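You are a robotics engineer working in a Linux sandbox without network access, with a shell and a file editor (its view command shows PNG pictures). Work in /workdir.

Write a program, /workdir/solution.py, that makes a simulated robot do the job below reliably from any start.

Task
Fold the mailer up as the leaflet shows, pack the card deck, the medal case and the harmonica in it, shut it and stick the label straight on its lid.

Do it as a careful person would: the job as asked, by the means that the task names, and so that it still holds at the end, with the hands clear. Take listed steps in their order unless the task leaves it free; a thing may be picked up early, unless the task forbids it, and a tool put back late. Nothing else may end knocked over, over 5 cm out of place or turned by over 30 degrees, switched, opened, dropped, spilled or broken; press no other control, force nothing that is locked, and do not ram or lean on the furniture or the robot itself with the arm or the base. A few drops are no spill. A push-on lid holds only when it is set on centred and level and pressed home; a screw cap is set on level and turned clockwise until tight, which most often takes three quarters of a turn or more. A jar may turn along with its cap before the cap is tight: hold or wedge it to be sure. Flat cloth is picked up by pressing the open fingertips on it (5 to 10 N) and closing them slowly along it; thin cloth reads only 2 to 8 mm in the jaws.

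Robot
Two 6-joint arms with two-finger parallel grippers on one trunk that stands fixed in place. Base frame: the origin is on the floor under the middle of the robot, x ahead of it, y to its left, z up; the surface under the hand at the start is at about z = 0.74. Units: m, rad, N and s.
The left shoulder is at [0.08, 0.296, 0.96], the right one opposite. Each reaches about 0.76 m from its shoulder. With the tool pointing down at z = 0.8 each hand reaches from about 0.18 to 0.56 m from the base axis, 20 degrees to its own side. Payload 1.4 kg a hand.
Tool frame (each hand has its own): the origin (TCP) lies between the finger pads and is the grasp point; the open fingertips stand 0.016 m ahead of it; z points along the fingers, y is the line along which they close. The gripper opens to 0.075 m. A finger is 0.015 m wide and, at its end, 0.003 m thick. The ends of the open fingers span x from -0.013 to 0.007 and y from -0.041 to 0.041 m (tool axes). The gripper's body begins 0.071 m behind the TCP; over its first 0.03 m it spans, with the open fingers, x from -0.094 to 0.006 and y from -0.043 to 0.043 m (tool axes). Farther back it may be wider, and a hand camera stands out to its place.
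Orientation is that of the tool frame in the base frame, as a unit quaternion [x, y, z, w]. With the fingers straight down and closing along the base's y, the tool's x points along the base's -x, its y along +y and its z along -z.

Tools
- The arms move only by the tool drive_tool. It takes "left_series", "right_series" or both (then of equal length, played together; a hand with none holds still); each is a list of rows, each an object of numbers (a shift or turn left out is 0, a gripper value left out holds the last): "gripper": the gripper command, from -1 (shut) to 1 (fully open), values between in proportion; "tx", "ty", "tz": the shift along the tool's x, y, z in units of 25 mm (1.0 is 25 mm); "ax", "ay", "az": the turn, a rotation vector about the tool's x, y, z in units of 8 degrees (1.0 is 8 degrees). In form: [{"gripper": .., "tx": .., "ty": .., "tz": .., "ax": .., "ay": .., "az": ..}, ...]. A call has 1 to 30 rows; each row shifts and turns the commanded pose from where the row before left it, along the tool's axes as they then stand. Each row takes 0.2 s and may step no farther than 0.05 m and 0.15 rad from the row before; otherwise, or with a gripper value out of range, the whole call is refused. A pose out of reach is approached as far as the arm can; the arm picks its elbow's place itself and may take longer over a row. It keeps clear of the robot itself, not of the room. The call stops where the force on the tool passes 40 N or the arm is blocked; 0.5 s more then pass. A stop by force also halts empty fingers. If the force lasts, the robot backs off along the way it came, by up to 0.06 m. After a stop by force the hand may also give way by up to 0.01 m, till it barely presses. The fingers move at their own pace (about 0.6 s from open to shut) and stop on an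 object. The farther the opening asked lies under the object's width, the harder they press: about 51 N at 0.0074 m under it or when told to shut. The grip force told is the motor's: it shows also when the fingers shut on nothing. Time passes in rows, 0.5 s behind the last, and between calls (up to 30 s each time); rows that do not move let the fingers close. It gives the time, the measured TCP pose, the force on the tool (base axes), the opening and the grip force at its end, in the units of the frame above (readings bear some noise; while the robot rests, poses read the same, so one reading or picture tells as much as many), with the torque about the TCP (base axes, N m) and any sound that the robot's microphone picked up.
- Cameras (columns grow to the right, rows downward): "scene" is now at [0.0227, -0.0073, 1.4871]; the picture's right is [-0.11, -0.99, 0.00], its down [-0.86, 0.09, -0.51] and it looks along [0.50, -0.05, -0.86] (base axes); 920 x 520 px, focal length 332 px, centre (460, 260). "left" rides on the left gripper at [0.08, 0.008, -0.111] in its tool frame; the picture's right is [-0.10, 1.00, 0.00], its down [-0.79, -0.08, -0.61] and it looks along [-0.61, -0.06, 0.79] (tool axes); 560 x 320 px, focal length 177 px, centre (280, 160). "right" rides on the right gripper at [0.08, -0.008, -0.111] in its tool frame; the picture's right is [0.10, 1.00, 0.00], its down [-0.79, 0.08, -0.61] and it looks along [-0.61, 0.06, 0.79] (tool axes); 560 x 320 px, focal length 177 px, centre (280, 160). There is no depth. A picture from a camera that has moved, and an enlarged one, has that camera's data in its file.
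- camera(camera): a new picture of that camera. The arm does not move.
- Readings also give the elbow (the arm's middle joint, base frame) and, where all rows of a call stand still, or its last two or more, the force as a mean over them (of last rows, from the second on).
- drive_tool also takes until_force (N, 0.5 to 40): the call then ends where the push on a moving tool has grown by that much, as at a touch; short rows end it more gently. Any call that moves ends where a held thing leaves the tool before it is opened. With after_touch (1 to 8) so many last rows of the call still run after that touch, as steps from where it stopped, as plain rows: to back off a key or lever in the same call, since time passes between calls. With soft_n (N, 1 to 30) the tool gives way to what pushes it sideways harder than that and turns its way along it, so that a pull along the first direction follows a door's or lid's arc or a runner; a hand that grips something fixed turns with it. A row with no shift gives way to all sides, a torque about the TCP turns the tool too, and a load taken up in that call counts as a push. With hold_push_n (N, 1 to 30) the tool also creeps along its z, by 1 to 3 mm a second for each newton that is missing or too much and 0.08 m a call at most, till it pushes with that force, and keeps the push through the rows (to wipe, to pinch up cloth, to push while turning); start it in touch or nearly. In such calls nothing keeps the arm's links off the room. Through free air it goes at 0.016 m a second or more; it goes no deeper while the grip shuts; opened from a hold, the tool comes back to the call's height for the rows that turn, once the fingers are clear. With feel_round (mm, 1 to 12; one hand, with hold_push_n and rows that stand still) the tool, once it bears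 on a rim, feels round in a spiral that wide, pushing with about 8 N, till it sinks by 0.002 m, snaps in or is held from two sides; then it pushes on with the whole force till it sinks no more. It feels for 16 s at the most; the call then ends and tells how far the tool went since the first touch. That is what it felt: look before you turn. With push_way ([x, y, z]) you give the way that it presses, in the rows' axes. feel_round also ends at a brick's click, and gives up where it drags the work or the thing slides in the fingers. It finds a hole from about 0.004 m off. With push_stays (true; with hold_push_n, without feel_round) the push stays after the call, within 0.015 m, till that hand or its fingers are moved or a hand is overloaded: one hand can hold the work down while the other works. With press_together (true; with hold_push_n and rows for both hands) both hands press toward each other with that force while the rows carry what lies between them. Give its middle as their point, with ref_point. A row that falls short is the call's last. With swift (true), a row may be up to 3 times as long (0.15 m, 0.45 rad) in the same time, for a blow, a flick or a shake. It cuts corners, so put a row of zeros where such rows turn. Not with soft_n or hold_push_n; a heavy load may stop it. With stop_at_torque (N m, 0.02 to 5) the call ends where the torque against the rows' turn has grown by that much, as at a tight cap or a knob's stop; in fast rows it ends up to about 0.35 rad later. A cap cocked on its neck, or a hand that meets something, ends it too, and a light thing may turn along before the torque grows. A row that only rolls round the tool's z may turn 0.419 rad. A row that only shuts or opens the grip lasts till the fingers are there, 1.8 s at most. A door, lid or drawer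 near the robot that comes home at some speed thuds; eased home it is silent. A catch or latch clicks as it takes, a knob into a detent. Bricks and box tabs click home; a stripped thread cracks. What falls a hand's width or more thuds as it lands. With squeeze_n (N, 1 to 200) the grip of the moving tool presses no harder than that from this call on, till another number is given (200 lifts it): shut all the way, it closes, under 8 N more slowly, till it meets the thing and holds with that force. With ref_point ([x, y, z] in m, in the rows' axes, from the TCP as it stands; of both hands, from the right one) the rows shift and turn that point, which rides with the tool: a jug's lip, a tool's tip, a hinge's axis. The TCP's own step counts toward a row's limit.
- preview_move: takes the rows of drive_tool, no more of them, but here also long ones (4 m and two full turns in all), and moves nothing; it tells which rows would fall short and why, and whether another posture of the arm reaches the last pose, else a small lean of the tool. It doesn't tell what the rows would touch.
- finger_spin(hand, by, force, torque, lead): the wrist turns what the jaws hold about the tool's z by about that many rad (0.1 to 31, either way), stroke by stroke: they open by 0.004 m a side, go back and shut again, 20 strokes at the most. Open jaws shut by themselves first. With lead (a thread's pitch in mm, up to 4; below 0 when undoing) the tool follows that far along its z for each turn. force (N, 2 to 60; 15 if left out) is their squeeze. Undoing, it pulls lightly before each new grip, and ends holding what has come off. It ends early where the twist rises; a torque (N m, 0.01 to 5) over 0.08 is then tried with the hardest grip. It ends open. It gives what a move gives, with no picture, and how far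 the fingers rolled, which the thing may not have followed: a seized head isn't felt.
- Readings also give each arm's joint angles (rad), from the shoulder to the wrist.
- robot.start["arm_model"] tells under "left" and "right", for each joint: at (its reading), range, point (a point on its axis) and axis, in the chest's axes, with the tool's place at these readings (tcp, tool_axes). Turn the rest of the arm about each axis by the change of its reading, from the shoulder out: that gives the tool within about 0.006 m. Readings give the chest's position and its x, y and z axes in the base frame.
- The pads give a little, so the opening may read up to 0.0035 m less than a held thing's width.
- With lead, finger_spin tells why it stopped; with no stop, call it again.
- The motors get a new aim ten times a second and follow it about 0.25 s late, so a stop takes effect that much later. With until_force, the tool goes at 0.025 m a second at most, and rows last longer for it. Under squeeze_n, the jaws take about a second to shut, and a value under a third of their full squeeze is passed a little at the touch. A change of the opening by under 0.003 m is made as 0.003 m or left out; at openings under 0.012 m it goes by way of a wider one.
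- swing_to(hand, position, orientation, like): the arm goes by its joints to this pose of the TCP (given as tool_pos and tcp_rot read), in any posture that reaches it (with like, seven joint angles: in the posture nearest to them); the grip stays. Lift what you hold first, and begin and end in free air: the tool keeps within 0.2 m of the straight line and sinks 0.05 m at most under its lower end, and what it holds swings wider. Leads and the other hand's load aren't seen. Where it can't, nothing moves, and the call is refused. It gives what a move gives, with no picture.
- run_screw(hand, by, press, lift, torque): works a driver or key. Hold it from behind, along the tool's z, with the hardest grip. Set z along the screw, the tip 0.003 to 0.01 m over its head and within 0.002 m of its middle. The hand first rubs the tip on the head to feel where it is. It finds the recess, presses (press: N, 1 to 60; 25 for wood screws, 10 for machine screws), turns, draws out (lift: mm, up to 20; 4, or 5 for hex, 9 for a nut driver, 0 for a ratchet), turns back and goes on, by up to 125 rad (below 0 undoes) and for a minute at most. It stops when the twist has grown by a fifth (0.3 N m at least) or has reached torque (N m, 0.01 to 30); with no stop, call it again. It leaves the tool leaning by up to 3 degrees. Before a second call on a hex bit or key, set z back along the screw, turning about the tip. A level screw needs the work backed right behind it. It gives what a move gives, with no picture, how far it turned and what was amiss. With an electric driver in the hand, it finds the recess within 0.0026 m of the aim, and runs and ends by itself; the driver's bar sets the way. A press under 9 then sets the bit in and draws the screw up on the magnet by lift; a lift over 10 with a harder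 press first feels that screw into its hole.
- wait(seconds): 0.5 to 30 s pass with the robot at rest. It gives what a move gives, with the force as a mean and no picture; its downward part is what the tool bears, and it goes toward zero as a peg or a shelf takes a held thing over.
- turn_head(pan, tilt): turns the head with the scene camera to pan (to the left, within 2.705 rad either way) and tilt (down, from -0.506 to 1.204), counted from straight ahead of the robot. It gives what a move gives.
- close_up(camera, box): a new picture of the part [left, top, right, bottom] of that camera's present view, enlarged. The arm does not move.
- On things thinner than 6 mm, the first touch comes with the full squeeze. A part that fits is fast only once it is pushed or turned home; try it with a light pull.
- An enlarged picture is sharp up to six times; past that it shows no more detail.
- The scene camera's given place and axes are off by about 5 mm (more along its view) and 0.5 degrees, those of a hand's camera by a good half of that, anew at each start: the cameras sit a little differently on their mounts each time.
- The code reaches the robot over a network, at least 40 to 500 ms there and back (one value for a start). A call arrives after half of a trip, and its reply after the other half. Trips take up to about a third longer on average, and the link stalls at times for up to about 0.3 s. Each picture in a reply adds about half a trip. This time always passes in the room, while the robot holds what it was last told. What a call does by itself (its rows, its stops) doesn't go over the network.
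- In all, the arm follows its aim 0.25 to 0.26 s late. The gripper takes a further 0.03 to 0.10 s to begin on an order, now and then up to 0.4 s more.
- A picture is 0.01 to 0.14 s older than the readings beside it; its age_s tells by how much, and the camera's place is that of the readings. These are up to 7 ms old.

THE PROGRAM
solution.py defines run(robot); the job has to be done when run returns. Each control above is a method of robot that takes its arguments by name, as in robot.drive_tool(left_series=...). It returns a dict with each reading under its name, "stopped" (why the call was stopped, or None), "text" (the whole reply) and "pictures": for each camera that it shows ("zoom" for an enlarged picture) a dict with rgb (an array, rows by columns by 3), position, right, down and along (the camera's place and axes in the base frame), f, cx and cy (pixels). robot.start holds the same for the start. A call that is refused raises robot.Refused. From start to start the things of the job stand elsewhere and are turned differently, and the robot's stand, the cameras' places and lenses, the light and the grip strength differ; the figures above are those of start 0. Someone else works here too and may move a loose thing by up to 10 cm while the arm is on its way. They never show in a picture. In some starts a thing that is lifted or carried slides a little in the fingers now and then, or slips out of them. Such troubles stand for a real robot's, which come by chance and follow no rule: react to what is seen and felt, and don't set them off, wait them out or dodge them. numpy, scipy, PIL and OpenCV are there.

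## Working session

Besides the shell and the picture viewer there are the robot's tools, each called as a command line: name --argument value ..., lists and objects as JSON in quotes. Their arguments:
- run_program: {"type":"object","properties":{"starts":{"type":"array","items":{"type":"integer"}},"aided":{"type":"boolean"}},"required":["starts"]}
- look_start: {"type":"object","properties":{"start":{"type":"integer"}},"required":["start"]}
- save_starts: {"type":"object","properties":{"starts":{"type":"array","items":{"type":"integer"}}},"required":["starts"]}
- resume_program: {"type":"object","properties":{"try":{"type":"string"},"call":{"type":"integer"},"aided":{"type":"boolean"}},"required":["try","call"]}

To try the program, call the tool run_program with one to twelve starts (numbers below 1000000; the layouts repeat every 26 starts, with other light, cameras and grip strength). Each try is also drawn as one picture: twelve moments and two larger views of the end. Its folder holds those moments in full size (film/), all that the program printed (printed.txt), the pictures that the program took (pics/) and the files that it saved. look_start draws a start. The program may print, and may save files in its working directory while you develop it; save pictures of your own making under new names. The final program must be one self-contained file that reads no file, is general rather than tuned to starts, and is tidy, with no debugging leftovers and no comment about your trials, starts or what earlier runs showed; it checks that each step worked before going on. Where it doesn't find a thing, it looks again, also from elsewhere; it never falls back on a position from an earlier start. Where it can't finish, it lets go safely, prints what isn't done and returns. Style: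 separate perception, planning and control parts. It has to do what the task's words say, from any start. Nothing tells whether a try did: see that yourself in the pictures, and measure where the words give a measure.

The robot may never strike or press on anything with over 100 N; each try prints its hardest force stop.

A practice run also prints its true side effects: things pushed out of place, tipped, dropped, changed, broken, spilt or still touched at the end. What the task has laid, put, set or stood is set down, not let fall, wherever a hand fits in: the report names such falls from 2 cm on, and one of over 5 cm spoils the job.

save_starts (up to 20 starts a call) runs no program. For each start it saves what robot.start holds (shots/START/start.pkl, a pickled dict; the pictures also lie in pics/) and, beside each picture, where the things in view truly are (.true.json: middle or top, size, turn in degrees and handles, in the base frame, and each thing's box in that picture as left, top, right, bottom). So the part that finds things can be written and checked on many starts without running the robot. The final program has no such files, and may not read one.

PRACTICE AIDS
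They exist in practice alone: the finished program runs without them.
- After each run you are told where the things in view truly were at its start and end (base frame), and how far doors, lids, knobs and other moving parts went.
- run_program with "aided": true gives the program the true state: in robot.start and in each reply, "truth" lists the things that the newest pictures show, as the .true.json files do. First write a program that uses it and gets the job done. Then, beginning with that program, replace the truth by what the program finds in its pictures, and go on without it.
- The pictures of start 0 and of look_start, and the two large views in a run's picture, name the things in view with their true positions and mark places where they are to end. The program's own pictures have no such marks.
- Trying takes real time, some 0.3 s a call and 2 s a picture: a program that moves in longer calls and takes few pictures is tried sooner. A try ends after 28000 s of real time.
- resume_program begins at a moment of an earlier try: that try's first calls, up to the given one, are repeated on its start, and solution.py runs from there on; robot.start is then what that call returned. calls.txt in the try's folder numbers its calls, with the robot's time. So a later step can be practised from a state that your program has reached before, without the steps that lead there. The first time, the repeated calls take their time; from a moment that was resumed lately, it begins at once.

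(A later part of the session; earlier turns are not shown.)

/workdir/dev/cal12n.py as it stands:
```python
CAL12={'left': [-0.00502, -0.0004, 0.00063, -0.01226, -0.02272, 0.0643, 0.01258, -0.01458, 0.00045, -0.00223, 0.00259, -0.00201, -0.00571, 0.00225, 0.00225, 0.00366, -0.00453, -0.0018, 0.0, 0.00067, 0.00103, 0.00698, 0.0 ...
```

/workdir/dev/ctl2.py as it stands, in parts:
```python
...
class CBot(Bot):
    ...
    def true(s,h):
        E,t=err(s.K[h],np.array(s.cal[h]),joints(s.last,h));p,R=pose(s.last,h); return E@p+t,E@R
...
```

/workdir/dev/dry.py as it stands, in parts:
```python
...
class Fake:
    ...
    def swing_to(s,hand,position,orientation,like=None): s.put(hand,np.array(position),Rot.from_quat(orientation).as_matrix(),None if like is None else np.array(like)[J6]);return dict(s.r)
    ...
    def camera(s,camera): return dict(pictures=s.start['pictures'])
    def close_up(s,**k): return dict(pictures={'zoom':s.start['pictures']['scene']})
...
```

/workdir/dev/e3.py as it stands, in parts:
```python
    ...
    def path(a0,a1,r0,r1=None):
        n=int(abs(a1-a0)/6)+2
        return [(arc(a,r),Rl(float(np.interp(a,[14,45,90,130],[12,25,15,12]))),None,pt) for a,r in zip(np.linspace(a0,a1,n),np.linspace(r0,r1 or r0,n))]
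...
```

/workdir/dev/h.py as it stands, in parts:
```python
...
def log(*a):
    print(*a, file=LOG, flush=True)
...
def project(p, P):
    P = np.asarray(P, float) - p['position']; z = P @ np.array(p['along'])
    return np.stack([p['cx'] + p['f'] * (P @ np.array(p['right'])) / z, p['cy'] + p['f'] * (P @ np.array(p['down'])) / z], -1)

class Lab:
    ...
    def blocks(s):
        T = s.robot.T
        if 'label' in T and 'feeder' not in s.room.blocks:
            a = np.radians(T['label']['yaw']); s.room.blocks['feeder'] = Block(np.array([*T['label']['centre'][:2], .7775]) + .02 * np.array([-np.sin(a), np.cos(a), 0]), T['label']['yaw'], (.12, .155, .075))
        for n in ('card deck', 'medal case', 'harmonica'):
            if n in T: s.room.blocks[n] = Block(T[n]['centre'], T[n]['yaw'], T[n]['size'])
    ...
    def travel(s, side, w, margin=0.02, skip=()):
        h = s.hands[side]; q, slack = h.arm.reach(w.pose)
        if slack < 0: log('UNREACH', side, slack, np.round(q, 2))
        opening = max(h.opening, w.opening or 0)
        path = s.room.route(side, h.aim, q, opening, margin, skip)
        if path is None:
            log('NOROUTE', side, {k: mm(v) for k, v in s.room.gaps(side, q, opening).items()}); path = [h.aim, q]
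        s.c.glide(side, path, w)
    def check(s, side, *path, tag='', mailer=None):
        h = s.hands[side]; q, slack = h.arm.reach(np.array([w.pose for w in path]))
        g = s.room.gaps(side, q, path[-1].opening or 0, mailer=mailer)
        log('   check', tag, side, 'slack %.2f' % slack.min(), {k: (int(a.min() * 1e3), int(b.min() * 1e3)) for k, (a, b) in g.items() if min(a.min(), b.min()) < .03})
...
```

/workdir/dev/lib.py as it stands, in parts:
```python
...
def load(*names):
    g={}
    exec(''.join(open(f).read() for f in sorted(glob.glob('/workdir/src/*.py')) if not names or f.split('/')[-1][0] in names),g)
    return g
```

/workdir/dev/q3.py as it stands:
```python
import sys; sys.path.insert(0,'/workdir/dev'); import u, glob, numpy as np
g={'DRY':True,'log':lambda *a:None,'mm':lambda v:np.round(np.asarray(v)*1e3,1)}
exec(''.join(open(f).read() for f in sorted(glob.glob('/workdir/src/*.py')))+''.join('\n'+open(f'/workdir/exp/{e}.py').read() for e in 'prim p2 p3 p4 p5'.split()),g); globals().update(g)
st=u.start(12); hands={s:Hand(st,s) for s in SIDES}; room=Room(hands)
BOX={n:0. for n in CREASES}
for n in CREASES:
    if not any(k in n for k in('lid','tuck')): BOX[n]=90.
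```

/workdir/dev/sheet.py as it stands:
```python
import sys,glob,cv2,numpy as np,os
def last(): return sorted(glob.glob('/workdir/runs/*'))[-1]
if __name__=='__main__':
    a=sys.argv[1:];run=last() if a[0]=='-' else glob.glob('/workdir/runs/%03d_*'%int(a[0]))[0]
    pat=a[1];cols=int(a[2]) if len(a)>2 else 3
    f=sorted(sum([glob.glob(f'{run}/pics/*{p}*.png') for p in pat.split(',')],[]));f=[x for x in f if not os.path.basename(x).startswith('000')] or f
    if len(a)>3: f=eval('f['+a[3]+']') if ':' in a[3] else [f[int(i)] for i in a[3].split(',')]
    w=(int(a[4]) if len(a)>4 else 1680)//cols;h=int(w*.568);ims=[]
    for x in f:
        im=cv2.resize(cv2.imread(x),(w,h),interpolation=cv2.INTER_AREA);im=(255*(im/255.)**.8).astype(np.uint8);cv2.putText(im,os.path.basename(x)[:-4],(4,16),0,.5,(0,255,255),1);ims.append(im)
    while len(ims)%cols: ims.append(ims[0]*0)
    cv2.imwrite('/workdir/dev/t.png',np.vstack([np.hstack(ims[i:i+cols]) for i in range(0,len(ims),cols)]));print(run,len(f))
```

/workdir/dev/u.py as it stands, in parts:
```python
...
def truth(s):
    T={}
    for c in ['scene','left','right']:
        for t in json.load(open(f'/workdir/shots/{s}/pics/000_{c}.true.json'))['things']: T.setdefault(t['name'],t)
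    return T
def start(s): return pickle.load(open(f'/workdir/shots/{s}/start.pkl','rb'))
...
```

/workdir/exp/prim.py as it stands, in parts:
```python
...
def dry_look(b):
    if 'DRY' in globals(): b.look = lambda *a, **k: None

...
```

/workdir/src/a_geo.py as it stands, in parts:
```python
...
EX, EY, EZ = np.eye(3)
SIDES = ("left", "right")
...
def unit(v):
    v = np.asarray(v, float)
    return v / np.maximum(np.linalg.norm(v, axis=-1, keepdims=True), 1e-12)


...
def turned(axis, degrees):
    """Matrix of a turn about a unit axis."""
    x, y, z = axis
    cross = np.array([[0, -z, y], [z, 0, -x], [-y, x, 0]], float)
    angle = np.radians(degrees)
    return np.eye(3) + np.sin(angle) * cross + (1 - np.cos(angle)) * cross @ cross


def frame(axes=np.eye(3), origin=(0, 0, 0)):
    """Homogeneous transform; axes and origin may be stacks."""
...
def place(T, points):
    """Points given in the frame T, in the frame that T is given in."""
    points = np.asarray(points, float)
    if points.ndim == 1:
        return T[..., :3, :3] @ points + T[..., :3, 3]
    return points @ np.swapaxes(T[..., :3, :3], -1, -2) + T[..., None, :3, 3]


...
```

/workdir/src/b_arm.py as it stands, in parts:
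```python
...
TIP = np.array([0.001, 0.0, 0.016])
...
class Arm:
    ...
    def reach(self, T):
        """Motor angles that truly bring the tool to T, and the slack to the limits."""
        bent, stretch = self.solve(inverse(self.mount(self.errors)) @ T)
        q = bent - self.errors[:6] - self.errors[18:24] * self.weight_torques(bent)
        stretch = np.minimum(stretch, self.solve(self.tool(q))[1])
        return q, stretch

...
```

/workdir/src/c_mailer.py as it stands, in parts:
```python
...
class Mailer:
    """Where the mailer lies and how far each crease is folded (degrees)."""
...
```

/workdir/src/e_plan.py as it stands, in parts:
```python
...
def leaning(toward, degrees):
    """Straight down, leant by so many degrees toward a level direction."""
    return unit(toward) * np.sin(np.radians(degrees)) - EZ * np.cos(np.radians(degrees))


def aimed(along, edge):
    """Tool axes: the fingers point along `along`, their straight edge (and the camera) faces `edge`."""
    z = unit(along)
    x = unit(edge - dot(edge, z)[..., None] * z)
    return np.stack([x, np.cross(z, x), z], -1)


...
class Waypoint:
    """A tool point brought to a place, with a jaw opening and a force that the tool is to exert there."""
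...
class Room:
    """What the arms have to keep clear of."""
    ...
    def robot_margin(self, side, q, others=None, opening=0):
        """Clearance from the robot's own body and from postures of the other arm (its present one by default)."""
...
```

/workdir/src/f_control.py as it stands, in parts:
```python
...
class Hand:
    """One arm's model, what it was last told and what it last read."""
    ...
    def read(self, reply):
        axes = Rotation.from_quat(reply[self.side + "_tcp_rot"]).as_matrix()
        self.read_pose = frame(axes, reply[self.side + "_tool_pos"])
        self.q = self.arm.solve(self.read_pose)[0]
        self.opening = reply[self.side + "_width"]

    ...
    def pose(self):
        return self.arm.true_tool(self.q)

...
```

View /workdir/dev/t.png

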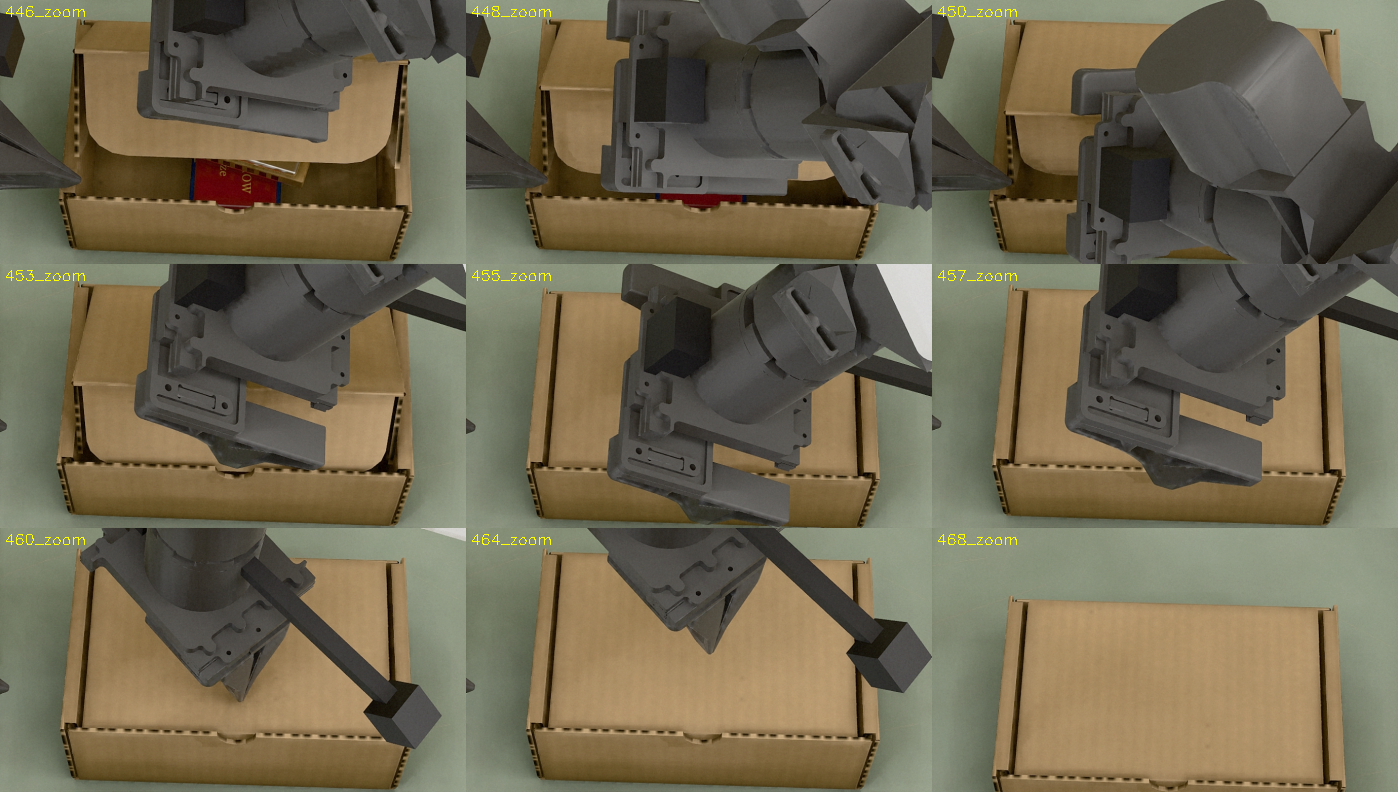

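```bash
cd /workdir
grep -i -c heard runs/058_start12/log.txt; grep TEXT runs/058_start12/log.txt | cut -c1-200; ls runs/058_start12 runs/058_start12/film; python3 - <<'E'
import json,glob
for f in glob.glob('/workdir/shots/12/*.true.json')+glob.glob('/workdir/start0/pics/*.true.json'):
    t=json.load(open(f)); t=t if isinstance(t,list) else t.get('things',t)
    for x in t:
        if 'label' in x['name']: print(f[-25:],x)
E
```

```text
0
runs/058_start12:
calls.txt
cp_pressing.pkl
cp_shut.pkl
cp_tucked.pkl
film
film.png
log.txt
pics
printed.txt
solution.py

runs/058_start12/film:
00_940s.png
01_940s.png
02_940s.png
03_1008s.png
04_1008s.png
05_1008s.png
06_1008s.png
07_1008s.png
08_1008s.png
09_1038s.png
10_1038s.png
11_1038s.png
```

```bash
cd /workdir; python3 - <<'E'
import sys; sys.path.insert(0,'dev'); import u, numpy as np
for S in range(26):
    t=u.truth(S); l=t.get('label'); f=t.get('label feeder')
    if S in (0,12): print(l,f)
    if l: print(S,l['centre'],l['yaw'],end=' | ')
E
cat > exp/lab0.py <<'E'
def run(robot):
    b = Lab(robot, CAL12); dry_look(b); c = b.c; R = b.robot
    for n in ('card deck', 'medal case', 'harmonica'): b.room.blocks.pop(n)
    b.blocks = lambda: None
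    L = R.T['label']; T = frame(turned(EZ, L['yaw']), L['centre']); uv = project(b.scene, place(T, [0, .02, -.01]))
    R.close_up(camera='scene', box=[int(uv[0] - 80), int(uv[1] - 45), int(uv[0] + 80), int(uv[1] + 45)])
    for at, lean in (((0, -.1, .0), 60), ((.0, -.085, .03), 30)):
        w = Waypoint(aimed(leaning(T[:3, 1], lean), EZ), place(T, at), opening=.03); b.check('right', w); b.travel('right', w); R.camera(camera='right')
    w = Waypoint(aimed(leaning(unit(T[:3, 0] * 1 + T[:3, 1] * .0), 40), EZ), place(T, (-.1, -.02, .0)), opening=.03); b.check('left', w); b.travel('left', w); R.camera(camera='left')
    log(R.T['label'], R.T['label feeder'])
E
dev/mk prim+p2+p3+p4+p5+lab0 12 58:shut
```

```text
{'name': 'label', 'centre': [0.487, -0.242, 0.815], 'size': [0.07, 0.09, 0.0], 'yaw': -114.0, 'tilt': 0, 'foot_top_z': [0.814, 0.816], 'box': [523, 213, 551, 249]} {'name': 'label feeder', 'centre': [0.522, -0.258, 0.777], 'size': [0.12, 0.118, 0.075], 'yaw': -114.0, 'tilt': 0, 'foot_top_z': [0.74, 0.815], 'box': [517, 197, 564, 256]}
0 [0.487, -0.242, 0.815] -114.0 | 1 [0.459, -0.364, 0.815] -73.0 | 2 [0.564, -0.47, 0.815] -71.0 | 3 [0.351, -0.479, 0.815] -103.0 | 4 [0.482, -0.506, 0.815] -87.0 | 5 [0.611, -0.356, 0.815] -108.0 | 6 [0.463, -0.324, 0.815] -88.0 | 7 [0.452, -0.471, 0.815] -80.0 | 8 [0.567, -0.25, 0.815] -86.0 | 9 [0.625, -0.273, 0.815] -63.0 | 10 [0.448, -0.198, 0.815] -107.0 | 11 [0.634, -0.385, 0.815] -52.0 | {'name': 'label', 'centre': [0.524, -0.319, 0.815], 'size': [0.07, 0.09, 0.0], 'yaw': -88.0, 'tilt': 0, 'foot_top_z': [0.814, 0.816], 'box': [620, 202, 654, 222]} None
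12 [0.524, -0.319, 0.815] -88.0 | 13 [0.494, -0.304, 0.815] -92.0 | 14 [0.619, -0.43, 0.815] -86.0 | 15 [0.405, -0.368, 0.815] -105.0 | 16 [0.348, -0.394, 0.815] -72.0 | 17 [0.485, -0.355, 0.815] -61.0 | 18 [0.43, -0.462, 0.815] -50.0 | 19 [0.571, -0.339, 0.815] -52.0 | 20 [0.508, -0.472, 0.815] -63.0 | 21 [0.622, -0.178, 0.815] -99.0 | 22 [0.383, -0.391, 0.815] -79.0 | 23 [0.601, -0.337, 0.815] -126.0 | 24 [0.633, -0.423, 0.815] -78.0 | 25 [0.394, -0.275, 0.815] -92.0 |    check  right slack -0.99 {'table': (29, 39), 'platform': (147, -31)}
UNREACH right -0.9939328479015068 [ 0.16  0.79  2.91 -1.52  1.75 -3.05]
   check  right slack -0.97 {}
UNREACH right -0.9677937924355215 [ 0.11  0.1   2.5   0.08  1.67 -3.02]
   check  left slack -0.39 {'platform': (281, -1), 'mailer': (6, 9)}
UNREACH left -0.3936772495121219 [0.71 1.5  0.23 0.88 1.08 2.39]
 rows 62
resume runs/058_start12 call 391
```

```bash
cd /workdir; python3 - <<'E'
s=open('exp/lab0.py').read()
a=s.index("    for at, lean"); z=s.index("    log(R.T")
s=s[:a]+'''    for at, lean, cam in (((0, -.01, .04), 10, -T[:3, 1]), ((0, -.09, .01), 75, T[:3, 0])):
        w = Waypoint(aimed(leaning(T[:3, 1], lean), cam), place(T, at), opening=.075); b.check('right', w); b.travel('right', w); R.camera(camera='right')
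    R.close_up(camera='right', box=[160, 30, 440, 190])
'''+s[z:]
open('exp/lab0.py','w').write(s)
E
dev/mk prim+p2+p3+p4+p5+lab0 12 58:shut
```

```text
   check  right slack 0.41 {}
   check  right slack -0.36 {'platform': (168, -25)}
UNREACH right -0.35521520530066386 [-0.07  0.88  2.87 -1.84  1.55  1.56]
 rows 46
resume runs/058_start12 call 391
```

```bash
cd /workdir; sed -i 's/((0, -.09, .01), 75, T\[:3, 0\])/((0, -.05, .03), 55, -T[:3, 1])/' exp/lab0.py; dev/mk prim+p2+p3+p4+p5+lab0 12 58:shut
```

```text
   check  right slack 0.41 {}
   check  right slack 0.61 {'feeder': (26, 101)}
 rows 30
resume runs/058_start12 call 391
```

resume_program --try "058_start12" --call 391 --aided true

```text
start 12: the program ran to its end; ended at 1047 s after 6 calls; force stops 0; side effects: none; picture: runs/059_start12/film.png
truly, at the start (base frame, m): mailer middle [0.41, 0.033, 0.741], turned -87.0 degrees; card deck middle [0.47, 0.441, 0.748], turned -139.0 degrees; mailer inside top [0.414, 0.033, 0.743], turned -87.0 degrees; medal case middle [0.597, 0.334, 0.748], turned -174.0 degrees; harmonica middle [0.296, -0.266, 0.748], turned -151.0 degrees; label middle [0.524, -0.319, 0.815], turned -88.0 degrees; mailer left front ear middle [0.31, 0.15, 0.741], turned to -0.0 degrees (shut 90.0, open 0.0); mailer left wall top middle [0.402, 0.208, 0.741], turned to 0.0 degrees (shut 90.0, open 0.0); mailer left inner wall middle [0.4, 0.247, 0.741], turned to 0.0 degrees (shut 90.0, open 0.0); mailer left outer wall middle [0.403, 0.168, 0.741], turned to -0.0 degrees (shut 90.0, open 0.0); mailer right front ear middle [0.321, -0.093, 0.741], turned to -0.0 degrees (shut 90.0, open 0.0); mailer front wall middle [0.315, 0.029, 0.741], turned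 to -0.0 degrees (shut 90.0, open 0.0); mailer left back ear middle [0.498, 0.159, 0.741], turned to 0.0 degrees (shut 90.0, open 0.0); mailer right outer wall middle [0.416, -0.102, 0.741], turned to -0.0 degrees (shut 90.0, open 0.0); mailer right wall top middle [0.418, -0.142, 0.741], turned to 0.0 degrees (shut 90.0, open 0.0); mailer back wall middle [0.505, 0.037, 0.741], turned to -0.0 degrees (shut 90.0, open 0.0)
truly, at the end (base frame, m): mailer inside top [0.393, 0.001, 0.743], turned -89.0 degrees; medal case middle [0.384, 0.0, 0.768], turned -180.0 degrees; harmonica middle [0.384, 0.006, 0.785], turned -105.0 degrees; label middle [0.524, -0.319, 0.815], turned -88.0 degrees; label feeder middle [0.562, -0.318, 0.777], turned -88.0 degrees; mailer right wall top middle [0.391, -0.095, 0.814], turned to 93.2 degrees (shut 90.0, open 0.0); mailer right outer wall middle [0.391, -0.098, 0.778], turned to 89.6 degrees (shut 90.0, open 0.0); mailer right inner wall middle [0.391, -0.091, 0.778], turned to 86.2 degrees (shut 90.0, open 0.0); mailer right lid wing middle [0.392, -0.087, 0.785], turned to 89.2 degrees (shut 90.0, open 0.0); mailer left wall top middle [0.387, 0.096, 0.814], turned to 90.6 degrees (shut 90.0, open 0.0); mailer left outer wall middle [0.387, 0.099, 0.778], turned to 89.6 degrees (shut 90.0, open 0.0); mailer left inner wall middle [0.387, 0.092, 0.778], turned to 88.8 degrees (shut 90.0, open 0.0); mailer left lid wing middle [0.388, 0.088, 0.785], turned to 89.2 degrees (shut 90.0, open 0.0); mailer lid middle [0.389, 0.001, 0.812], turned to 91.3 degrees (shut 90.0, open 0.0); mailer back wall middle [0.447, 0.002, 0.778], turned to 91.0 degrees (shut 90.0, open 0.0); mailer tuck flap middle [0.333, -0.001, 0.777], turned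 to 88.4 degrees (shut 90.0, open 0.0)
truly, parts that move: mailer left front ear turns from 90 (shut) to 0 (open) degrees: -0 at the start, -0 to 89.5 on the way, 89.5 at the end; mailer left wall top turns from 90 (shut) to 0 (open) degrees: 0 at the start, 0 to 90.6 on the way, 90.6 at the end; mailer left inner wall turns from 90 (shut) to 0 (open) degrees: 0 at the start, 0 to 88.8 on the way, 88.8 at the end; mailer left outer wall turns from 90 (shut) to 0 (open) degrees: -0 at the start, -0 to 89.6 on the way, 89.6 at the end; mailer right front ear turns from 90 (shut) to 0 (open) degrees: -0 at the start, -0 to 89.5 on the way, 89.5 at the end; mailer front wall turns from 90 (shut) to 0 (open) degrees: -0 at the start, -0 to 90 on the way, 89.3 at the end; mailer left back ear turns from 90 (shut) to 0 (open) degrees: 0 at the start, 0 to 0 on the way, 0 at the end; mailer right outer wall turns from 90 (shut) to 0 (open) degrees: -0 at the start, -0 to 89.6 on the way, 89.6 at the end
```

```bash
cd /workdir; dev/lg; python3 dev/sheet.py - zoom,right 2 -4: 1400
```

```text
/workdir/runs/059_start12
{'name': 'label', 'centre': [0.524, -0.319, 0.815], 'size': [0.07, 0.09, 0.0], 'yaw': -88.0, 'tilt': 0, 'foot_top_z': [0.814, 0.816]} {'name': 'label feeder', 'centre': [0.562, -0.318, 0.777], 'size': [0.12, 0.118, 0.075
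/workdir/runs/059_start12 4
```

View /workdir/dev/t.png

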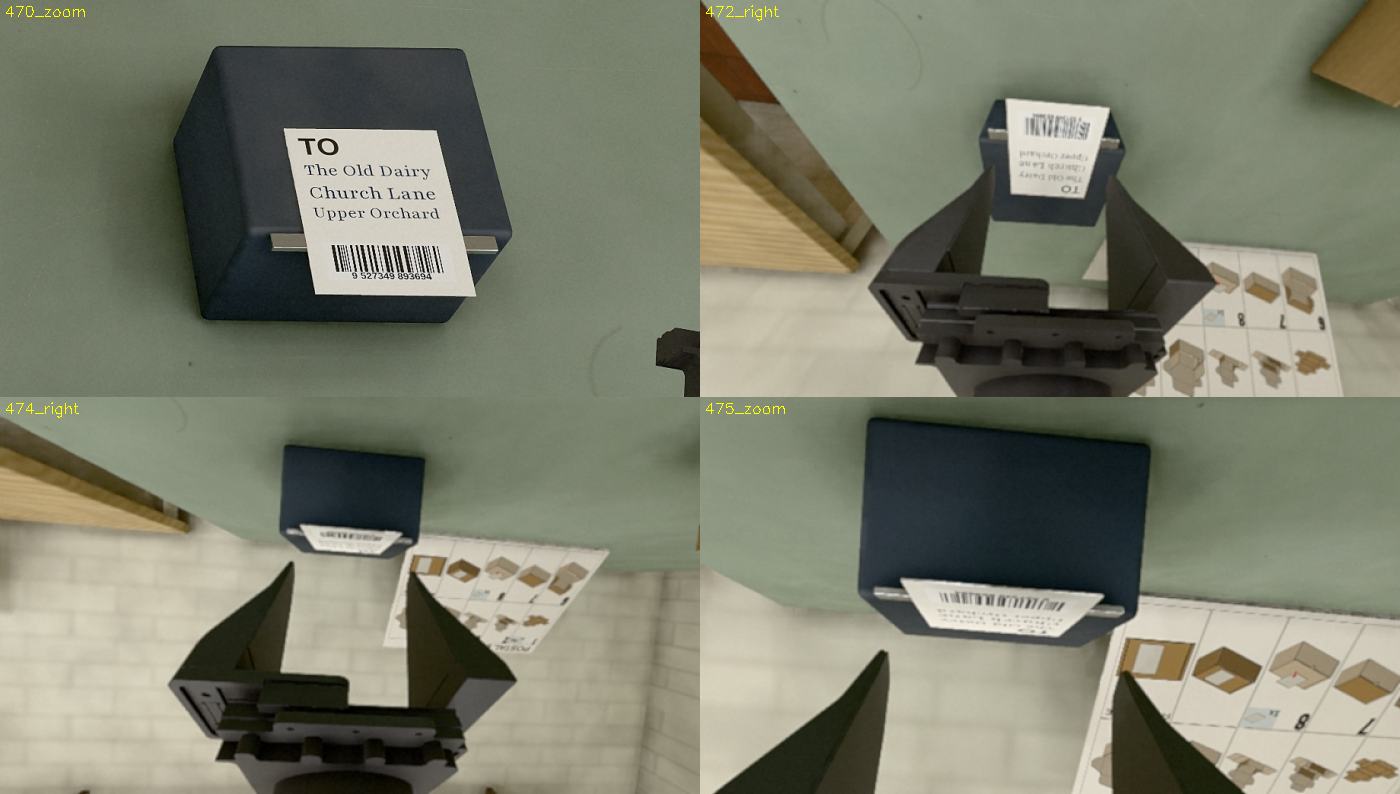

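```bash
cd /workdir; ls runs/003*/pics runs/004*/pics runs/005*/pics | head -40; ls dev/*.png
```

```text
runs/003_start1/pics:
000_left.json
000_left.png
000_right.json
000_right.png
000_scene.json
000_scene.png
003_scene.json
003_scene.png
004_zoom.json
004_zoom.png
005_zoom.json
005_zoom.png
006_zoom.json
006_zoom.png
007_zoom.json
007_zoom.png
008_zoom.json
008_zoom.png
009_zoom.json
009_zoom.png
010_zoom.json
010_zoom.png

runs/004_start1/pics:
000_left.json
000_left.png
000_right.json
000_right.png
000_scene.json
000_scene.png
029_scene.json
029_scene.png
032_zoom.json
032_zoom.png
035_zoom.json
035_zoom.png
038_zoom.json
038_zoom.png
041_zoom.json
dev/m0.png
dev/m12.png
dev/m18.png
dev/m24.png
dev/m6.png
dev/t.png
dev/t2.png
```

```bash
cd /workdir; python3 dev/sheet.py 3 zoom 2 0:4 1400
```

```text
/workdir/runs/003_start1 4
```

View /workdir/dev/t.png

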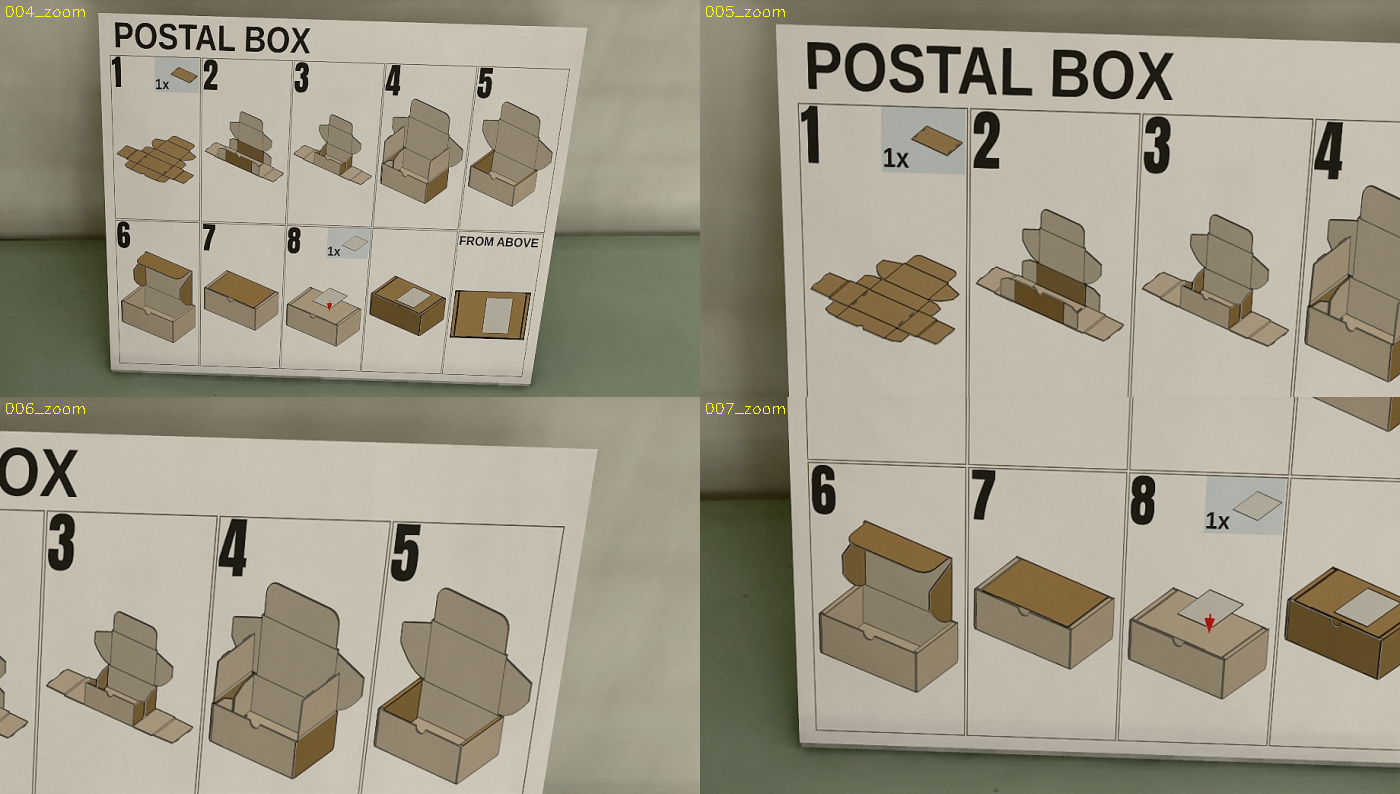

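```bash
cd /workdir; python3 - <<'E'
import sys; sys.path.insert(0,'dev'); import u, numpy as np, cv2
ims=[]
for S in range(26):
    im=u.start(S)['pictures']['scene']['rgb']; p=u.start(S)['pictures']['scene']
    hsv=cv2.cvtColor(im,cv2.COLOR_RGB2HSV); g=im.astype(int)
    t=[x for n,x in u.truth(S).items() if 'leaf' in n or 'sheet' in n]
    top=im[:200]; m=((top.astype(int)[...,0]-top[...,2]>45)&(top[...,0].astype(int)-top[...,1]>15)).astype(np.uint8)
    n,lab,st,c=cv2.connectedComponentsWithStats(cv2.dilate(m,np.ones((3,3))))
    k=[i for i in range(1,n) if 100<st[i,4]<900 and st[i,2]<40]
    if not k: print(S,'none'); continue
    # lowest row, rightmost
    i=max(k,key=lambda i:c[i,0]+.7*c[i,1]); x,y=c[i].astype(int); x=np.clip(x,30,890); y=max(y,20)
    cr=cv2.resize(im[y-20:y+20,x-30:x+26],None,fx=3.5,fy=3.5,interpolation=cv2.INTER_CUBIC)[...,::-1].copy(); cv2.putText(cr,str(S),(2,14),0,.5,(0,0,255),1); ims.append(cr)
while len(ims)%7: ims.append(ims[0]*0)
cv2.imwrite('dev/t.png',np.vstack([np.hstack(ims[i:i+7]) for i in range(0,len(ims),7)]))
E
```

```text
(no output)
```

View /workdir/dev/t.png

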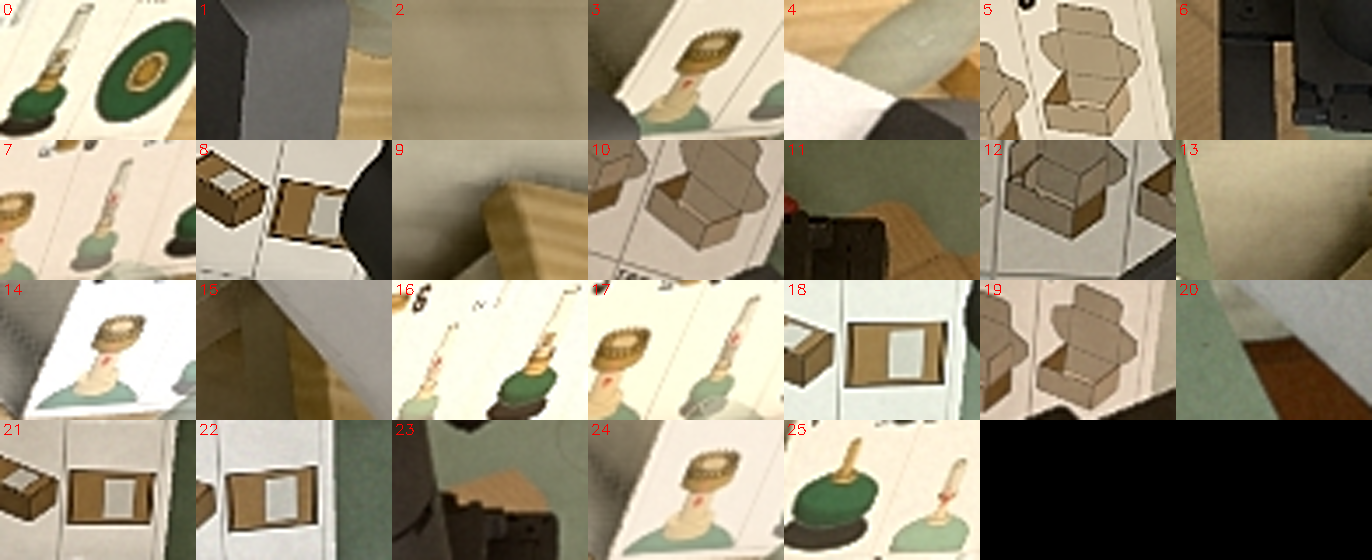

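```bash
cd /workdir; cat > exp/p6.py <<'E'
def label_bite(bend, skew, flip):
    """Tool axes in the label's frame."""
    n = turned(EX, -bend) @ EZ; z = turned(n, skew) @ turned(EX, -bend) @ EY
    return aimed(z, flip * np.cross(n, z))
E
cat > dev/q4.py <<'E'
exec(open('/workdir/dev/q3.py').read()); exec(open('/workdir/exp/p6.py').read())
for S in range(26):
    st=u.start(S); hands={s:Hand(st,s) for s in SIDES}; room=Room(hands); L=u.truth(S)['label']; T=frame(turned(EZ,L['yaw']),L['centre']); arm=hands['right'].arm
    M=Mailer(.39,0,-90).pose@frame(np.eye(3),(.02,0,.0745)); out=[]
    for bend in (20,30,40,50):
        best=(-9,)
        for skew in (-30,-15,0,15,30):
            for flip in (1,-1):
                A=label_bite(bend,skew,flip); G=frame(A,np.array([0,-.031,.002])-A@TIP); A2=label_bite(25,skew,flip); G2=frame(A2,np.array([0,-.031,.006])-A2@TIP)
                P=np.array([T@G,T@G@frame(np.eye(3),(0,0,-.03)),frame(np.eye(3),(0,0,.06))@T@G,M@G2,frame(np.eye(3),(0,0,.05))@M@G2]); q,sl=arm.reach(P)
                sc=min(sl.min()*.08,room.robot_margin('right',q,[],.03).min())-abs(skew)*.0002
                if sc>best[0]: best=(sc,skew,flip)
        out.append((int(best[0]*1e3),*best[1:]))
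    print(S,L['centre'][:2],L['yaw'],out)
E
python3 dev/q4.py
```

```text
0 [0.487, -0.242] -114.0 [(9, -30, -1), (9, -30, -1), (9, -30, -1), (9, -30, -1)]
1 [0.459, -0.364] -73.0 [(-15, 0, 1), (-10, -15, -1), (8, -30, -1), (9, -30, -1)]
2 [0.564, -0.47] -71.0 [(2, -30, -1), (9, -30, -1), (3, -30, -1), (-1, -30, -1)]
3 [0.351, -0.479] -103.0 [(-37, 15, 1), (-15, 0, 1), (-4, -30, -1), (9, -30, -1)]
4 [0.482, -0.506] -87.0 [(-15, 0, 1), (9, -30, -1), (9, -30, -1), (9, -30, -1)]
5 [0.611, -0.356] -108.0 [(9, -30, -1), (9, -30, -1), (9, -30, -1), (9, -30, -1)]
6 [0.463, -0.324] -88.0 [(-5, -30, -1), (9, -30, -1), (9, -30, -1), (9, -30, -1)]
7 [0.452, -0.471] -80.0 [(-15, 0, 1), (-8, -15, -1), (9, -30, -1), (6, -30, -1)]
8 [0.567, -0.25] -86.0 [(9, -30, -1), (9, -30, -1), (9, -30, -1), (9, -30, -1)]
9 [0.625, -0.273] -63.0 [(9, -30, -1), (9, -30, -1), (9, -30, -1), (9, -30, -1)]
10 [0.448, -0.198] -107.0 [(9, -30, -1), (9, -30, -1), (9, -30, -1), (9, -30, -1)]
11 [0.634, -0.385] -52.0 [(9, -30, -1), (0, -30, -1), (-7, -30, -1), (-13, -30, -1)]
12 [0.524, -0.319] -88.0 [(9, -30, -1), (9, -30, -1), (9, -30, -1), (9, -30, -1)]
13 [0.494, -0.304] -92.0 [(9, -30, -1), (9, -30, -1), (9, -30, -1), (9, -30, -1)]
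14 [0.619, -0.43] -86.0 [(9, -30, -1), (9, -30, -1), (9, -30, -1), (9, -30, -1)]
15 [0.405, -0.368] -105.0 [(5, -30, -1), (9, -30, -1), (9, -30, -1), (9, -30, -1)]
16 [0.348, -0.394] -72.0 [(-39, 30, -1), (-40, 0, 1), (-18, 0, 1), (-7, -15, -1)]
17 [0.485, -0.355] -61.0 [(-15, 0, 1), (-2, -15, -1), (6, -30, -1), (2, -30, -1)]
18 [0.43, -0.462] -50.0 [(-15, 0, 1), (-15, 0, 1), (-15, 0, 1), (-15, 0, 1)]
19 [0.571, -0.339] -52.0 [(-2, -15, -1), (4, -30, -1), (-2, -30, -1), (-7, -30, -1)]
20 [0.508, -0.472] -63.0 [(-2, -15, -1), (-2, -30, -1), (-10, -30, -1), (-15, 0, 1)]
21 [0.622, -0.178] -99.0 [(9, -30, -1), (9, -30, -1), (9, -30, -1), (-2, -15, -1)]
22 [0.383, -0.391] -79.0 [(-33, 0, 1), (-15, 0, 1), (-10, -15, -1), (0, -30, -1)]
23 [0.601, -0.337] -126.0 [(9, -30, -1), (9, -30, -1), (-2, -15, -1), (-2, -15, -1)]
24 [0.633, -0.423] -78.0 [(9, -30, -1), (9, -30, -1), (9, -30, -1), (9, -30, -1)]
25 [0.394, -0.275] -92.0 [(-20, -30, -1), (0, -30, -1), (9, -30, -1), (9, -30, -1)]
```

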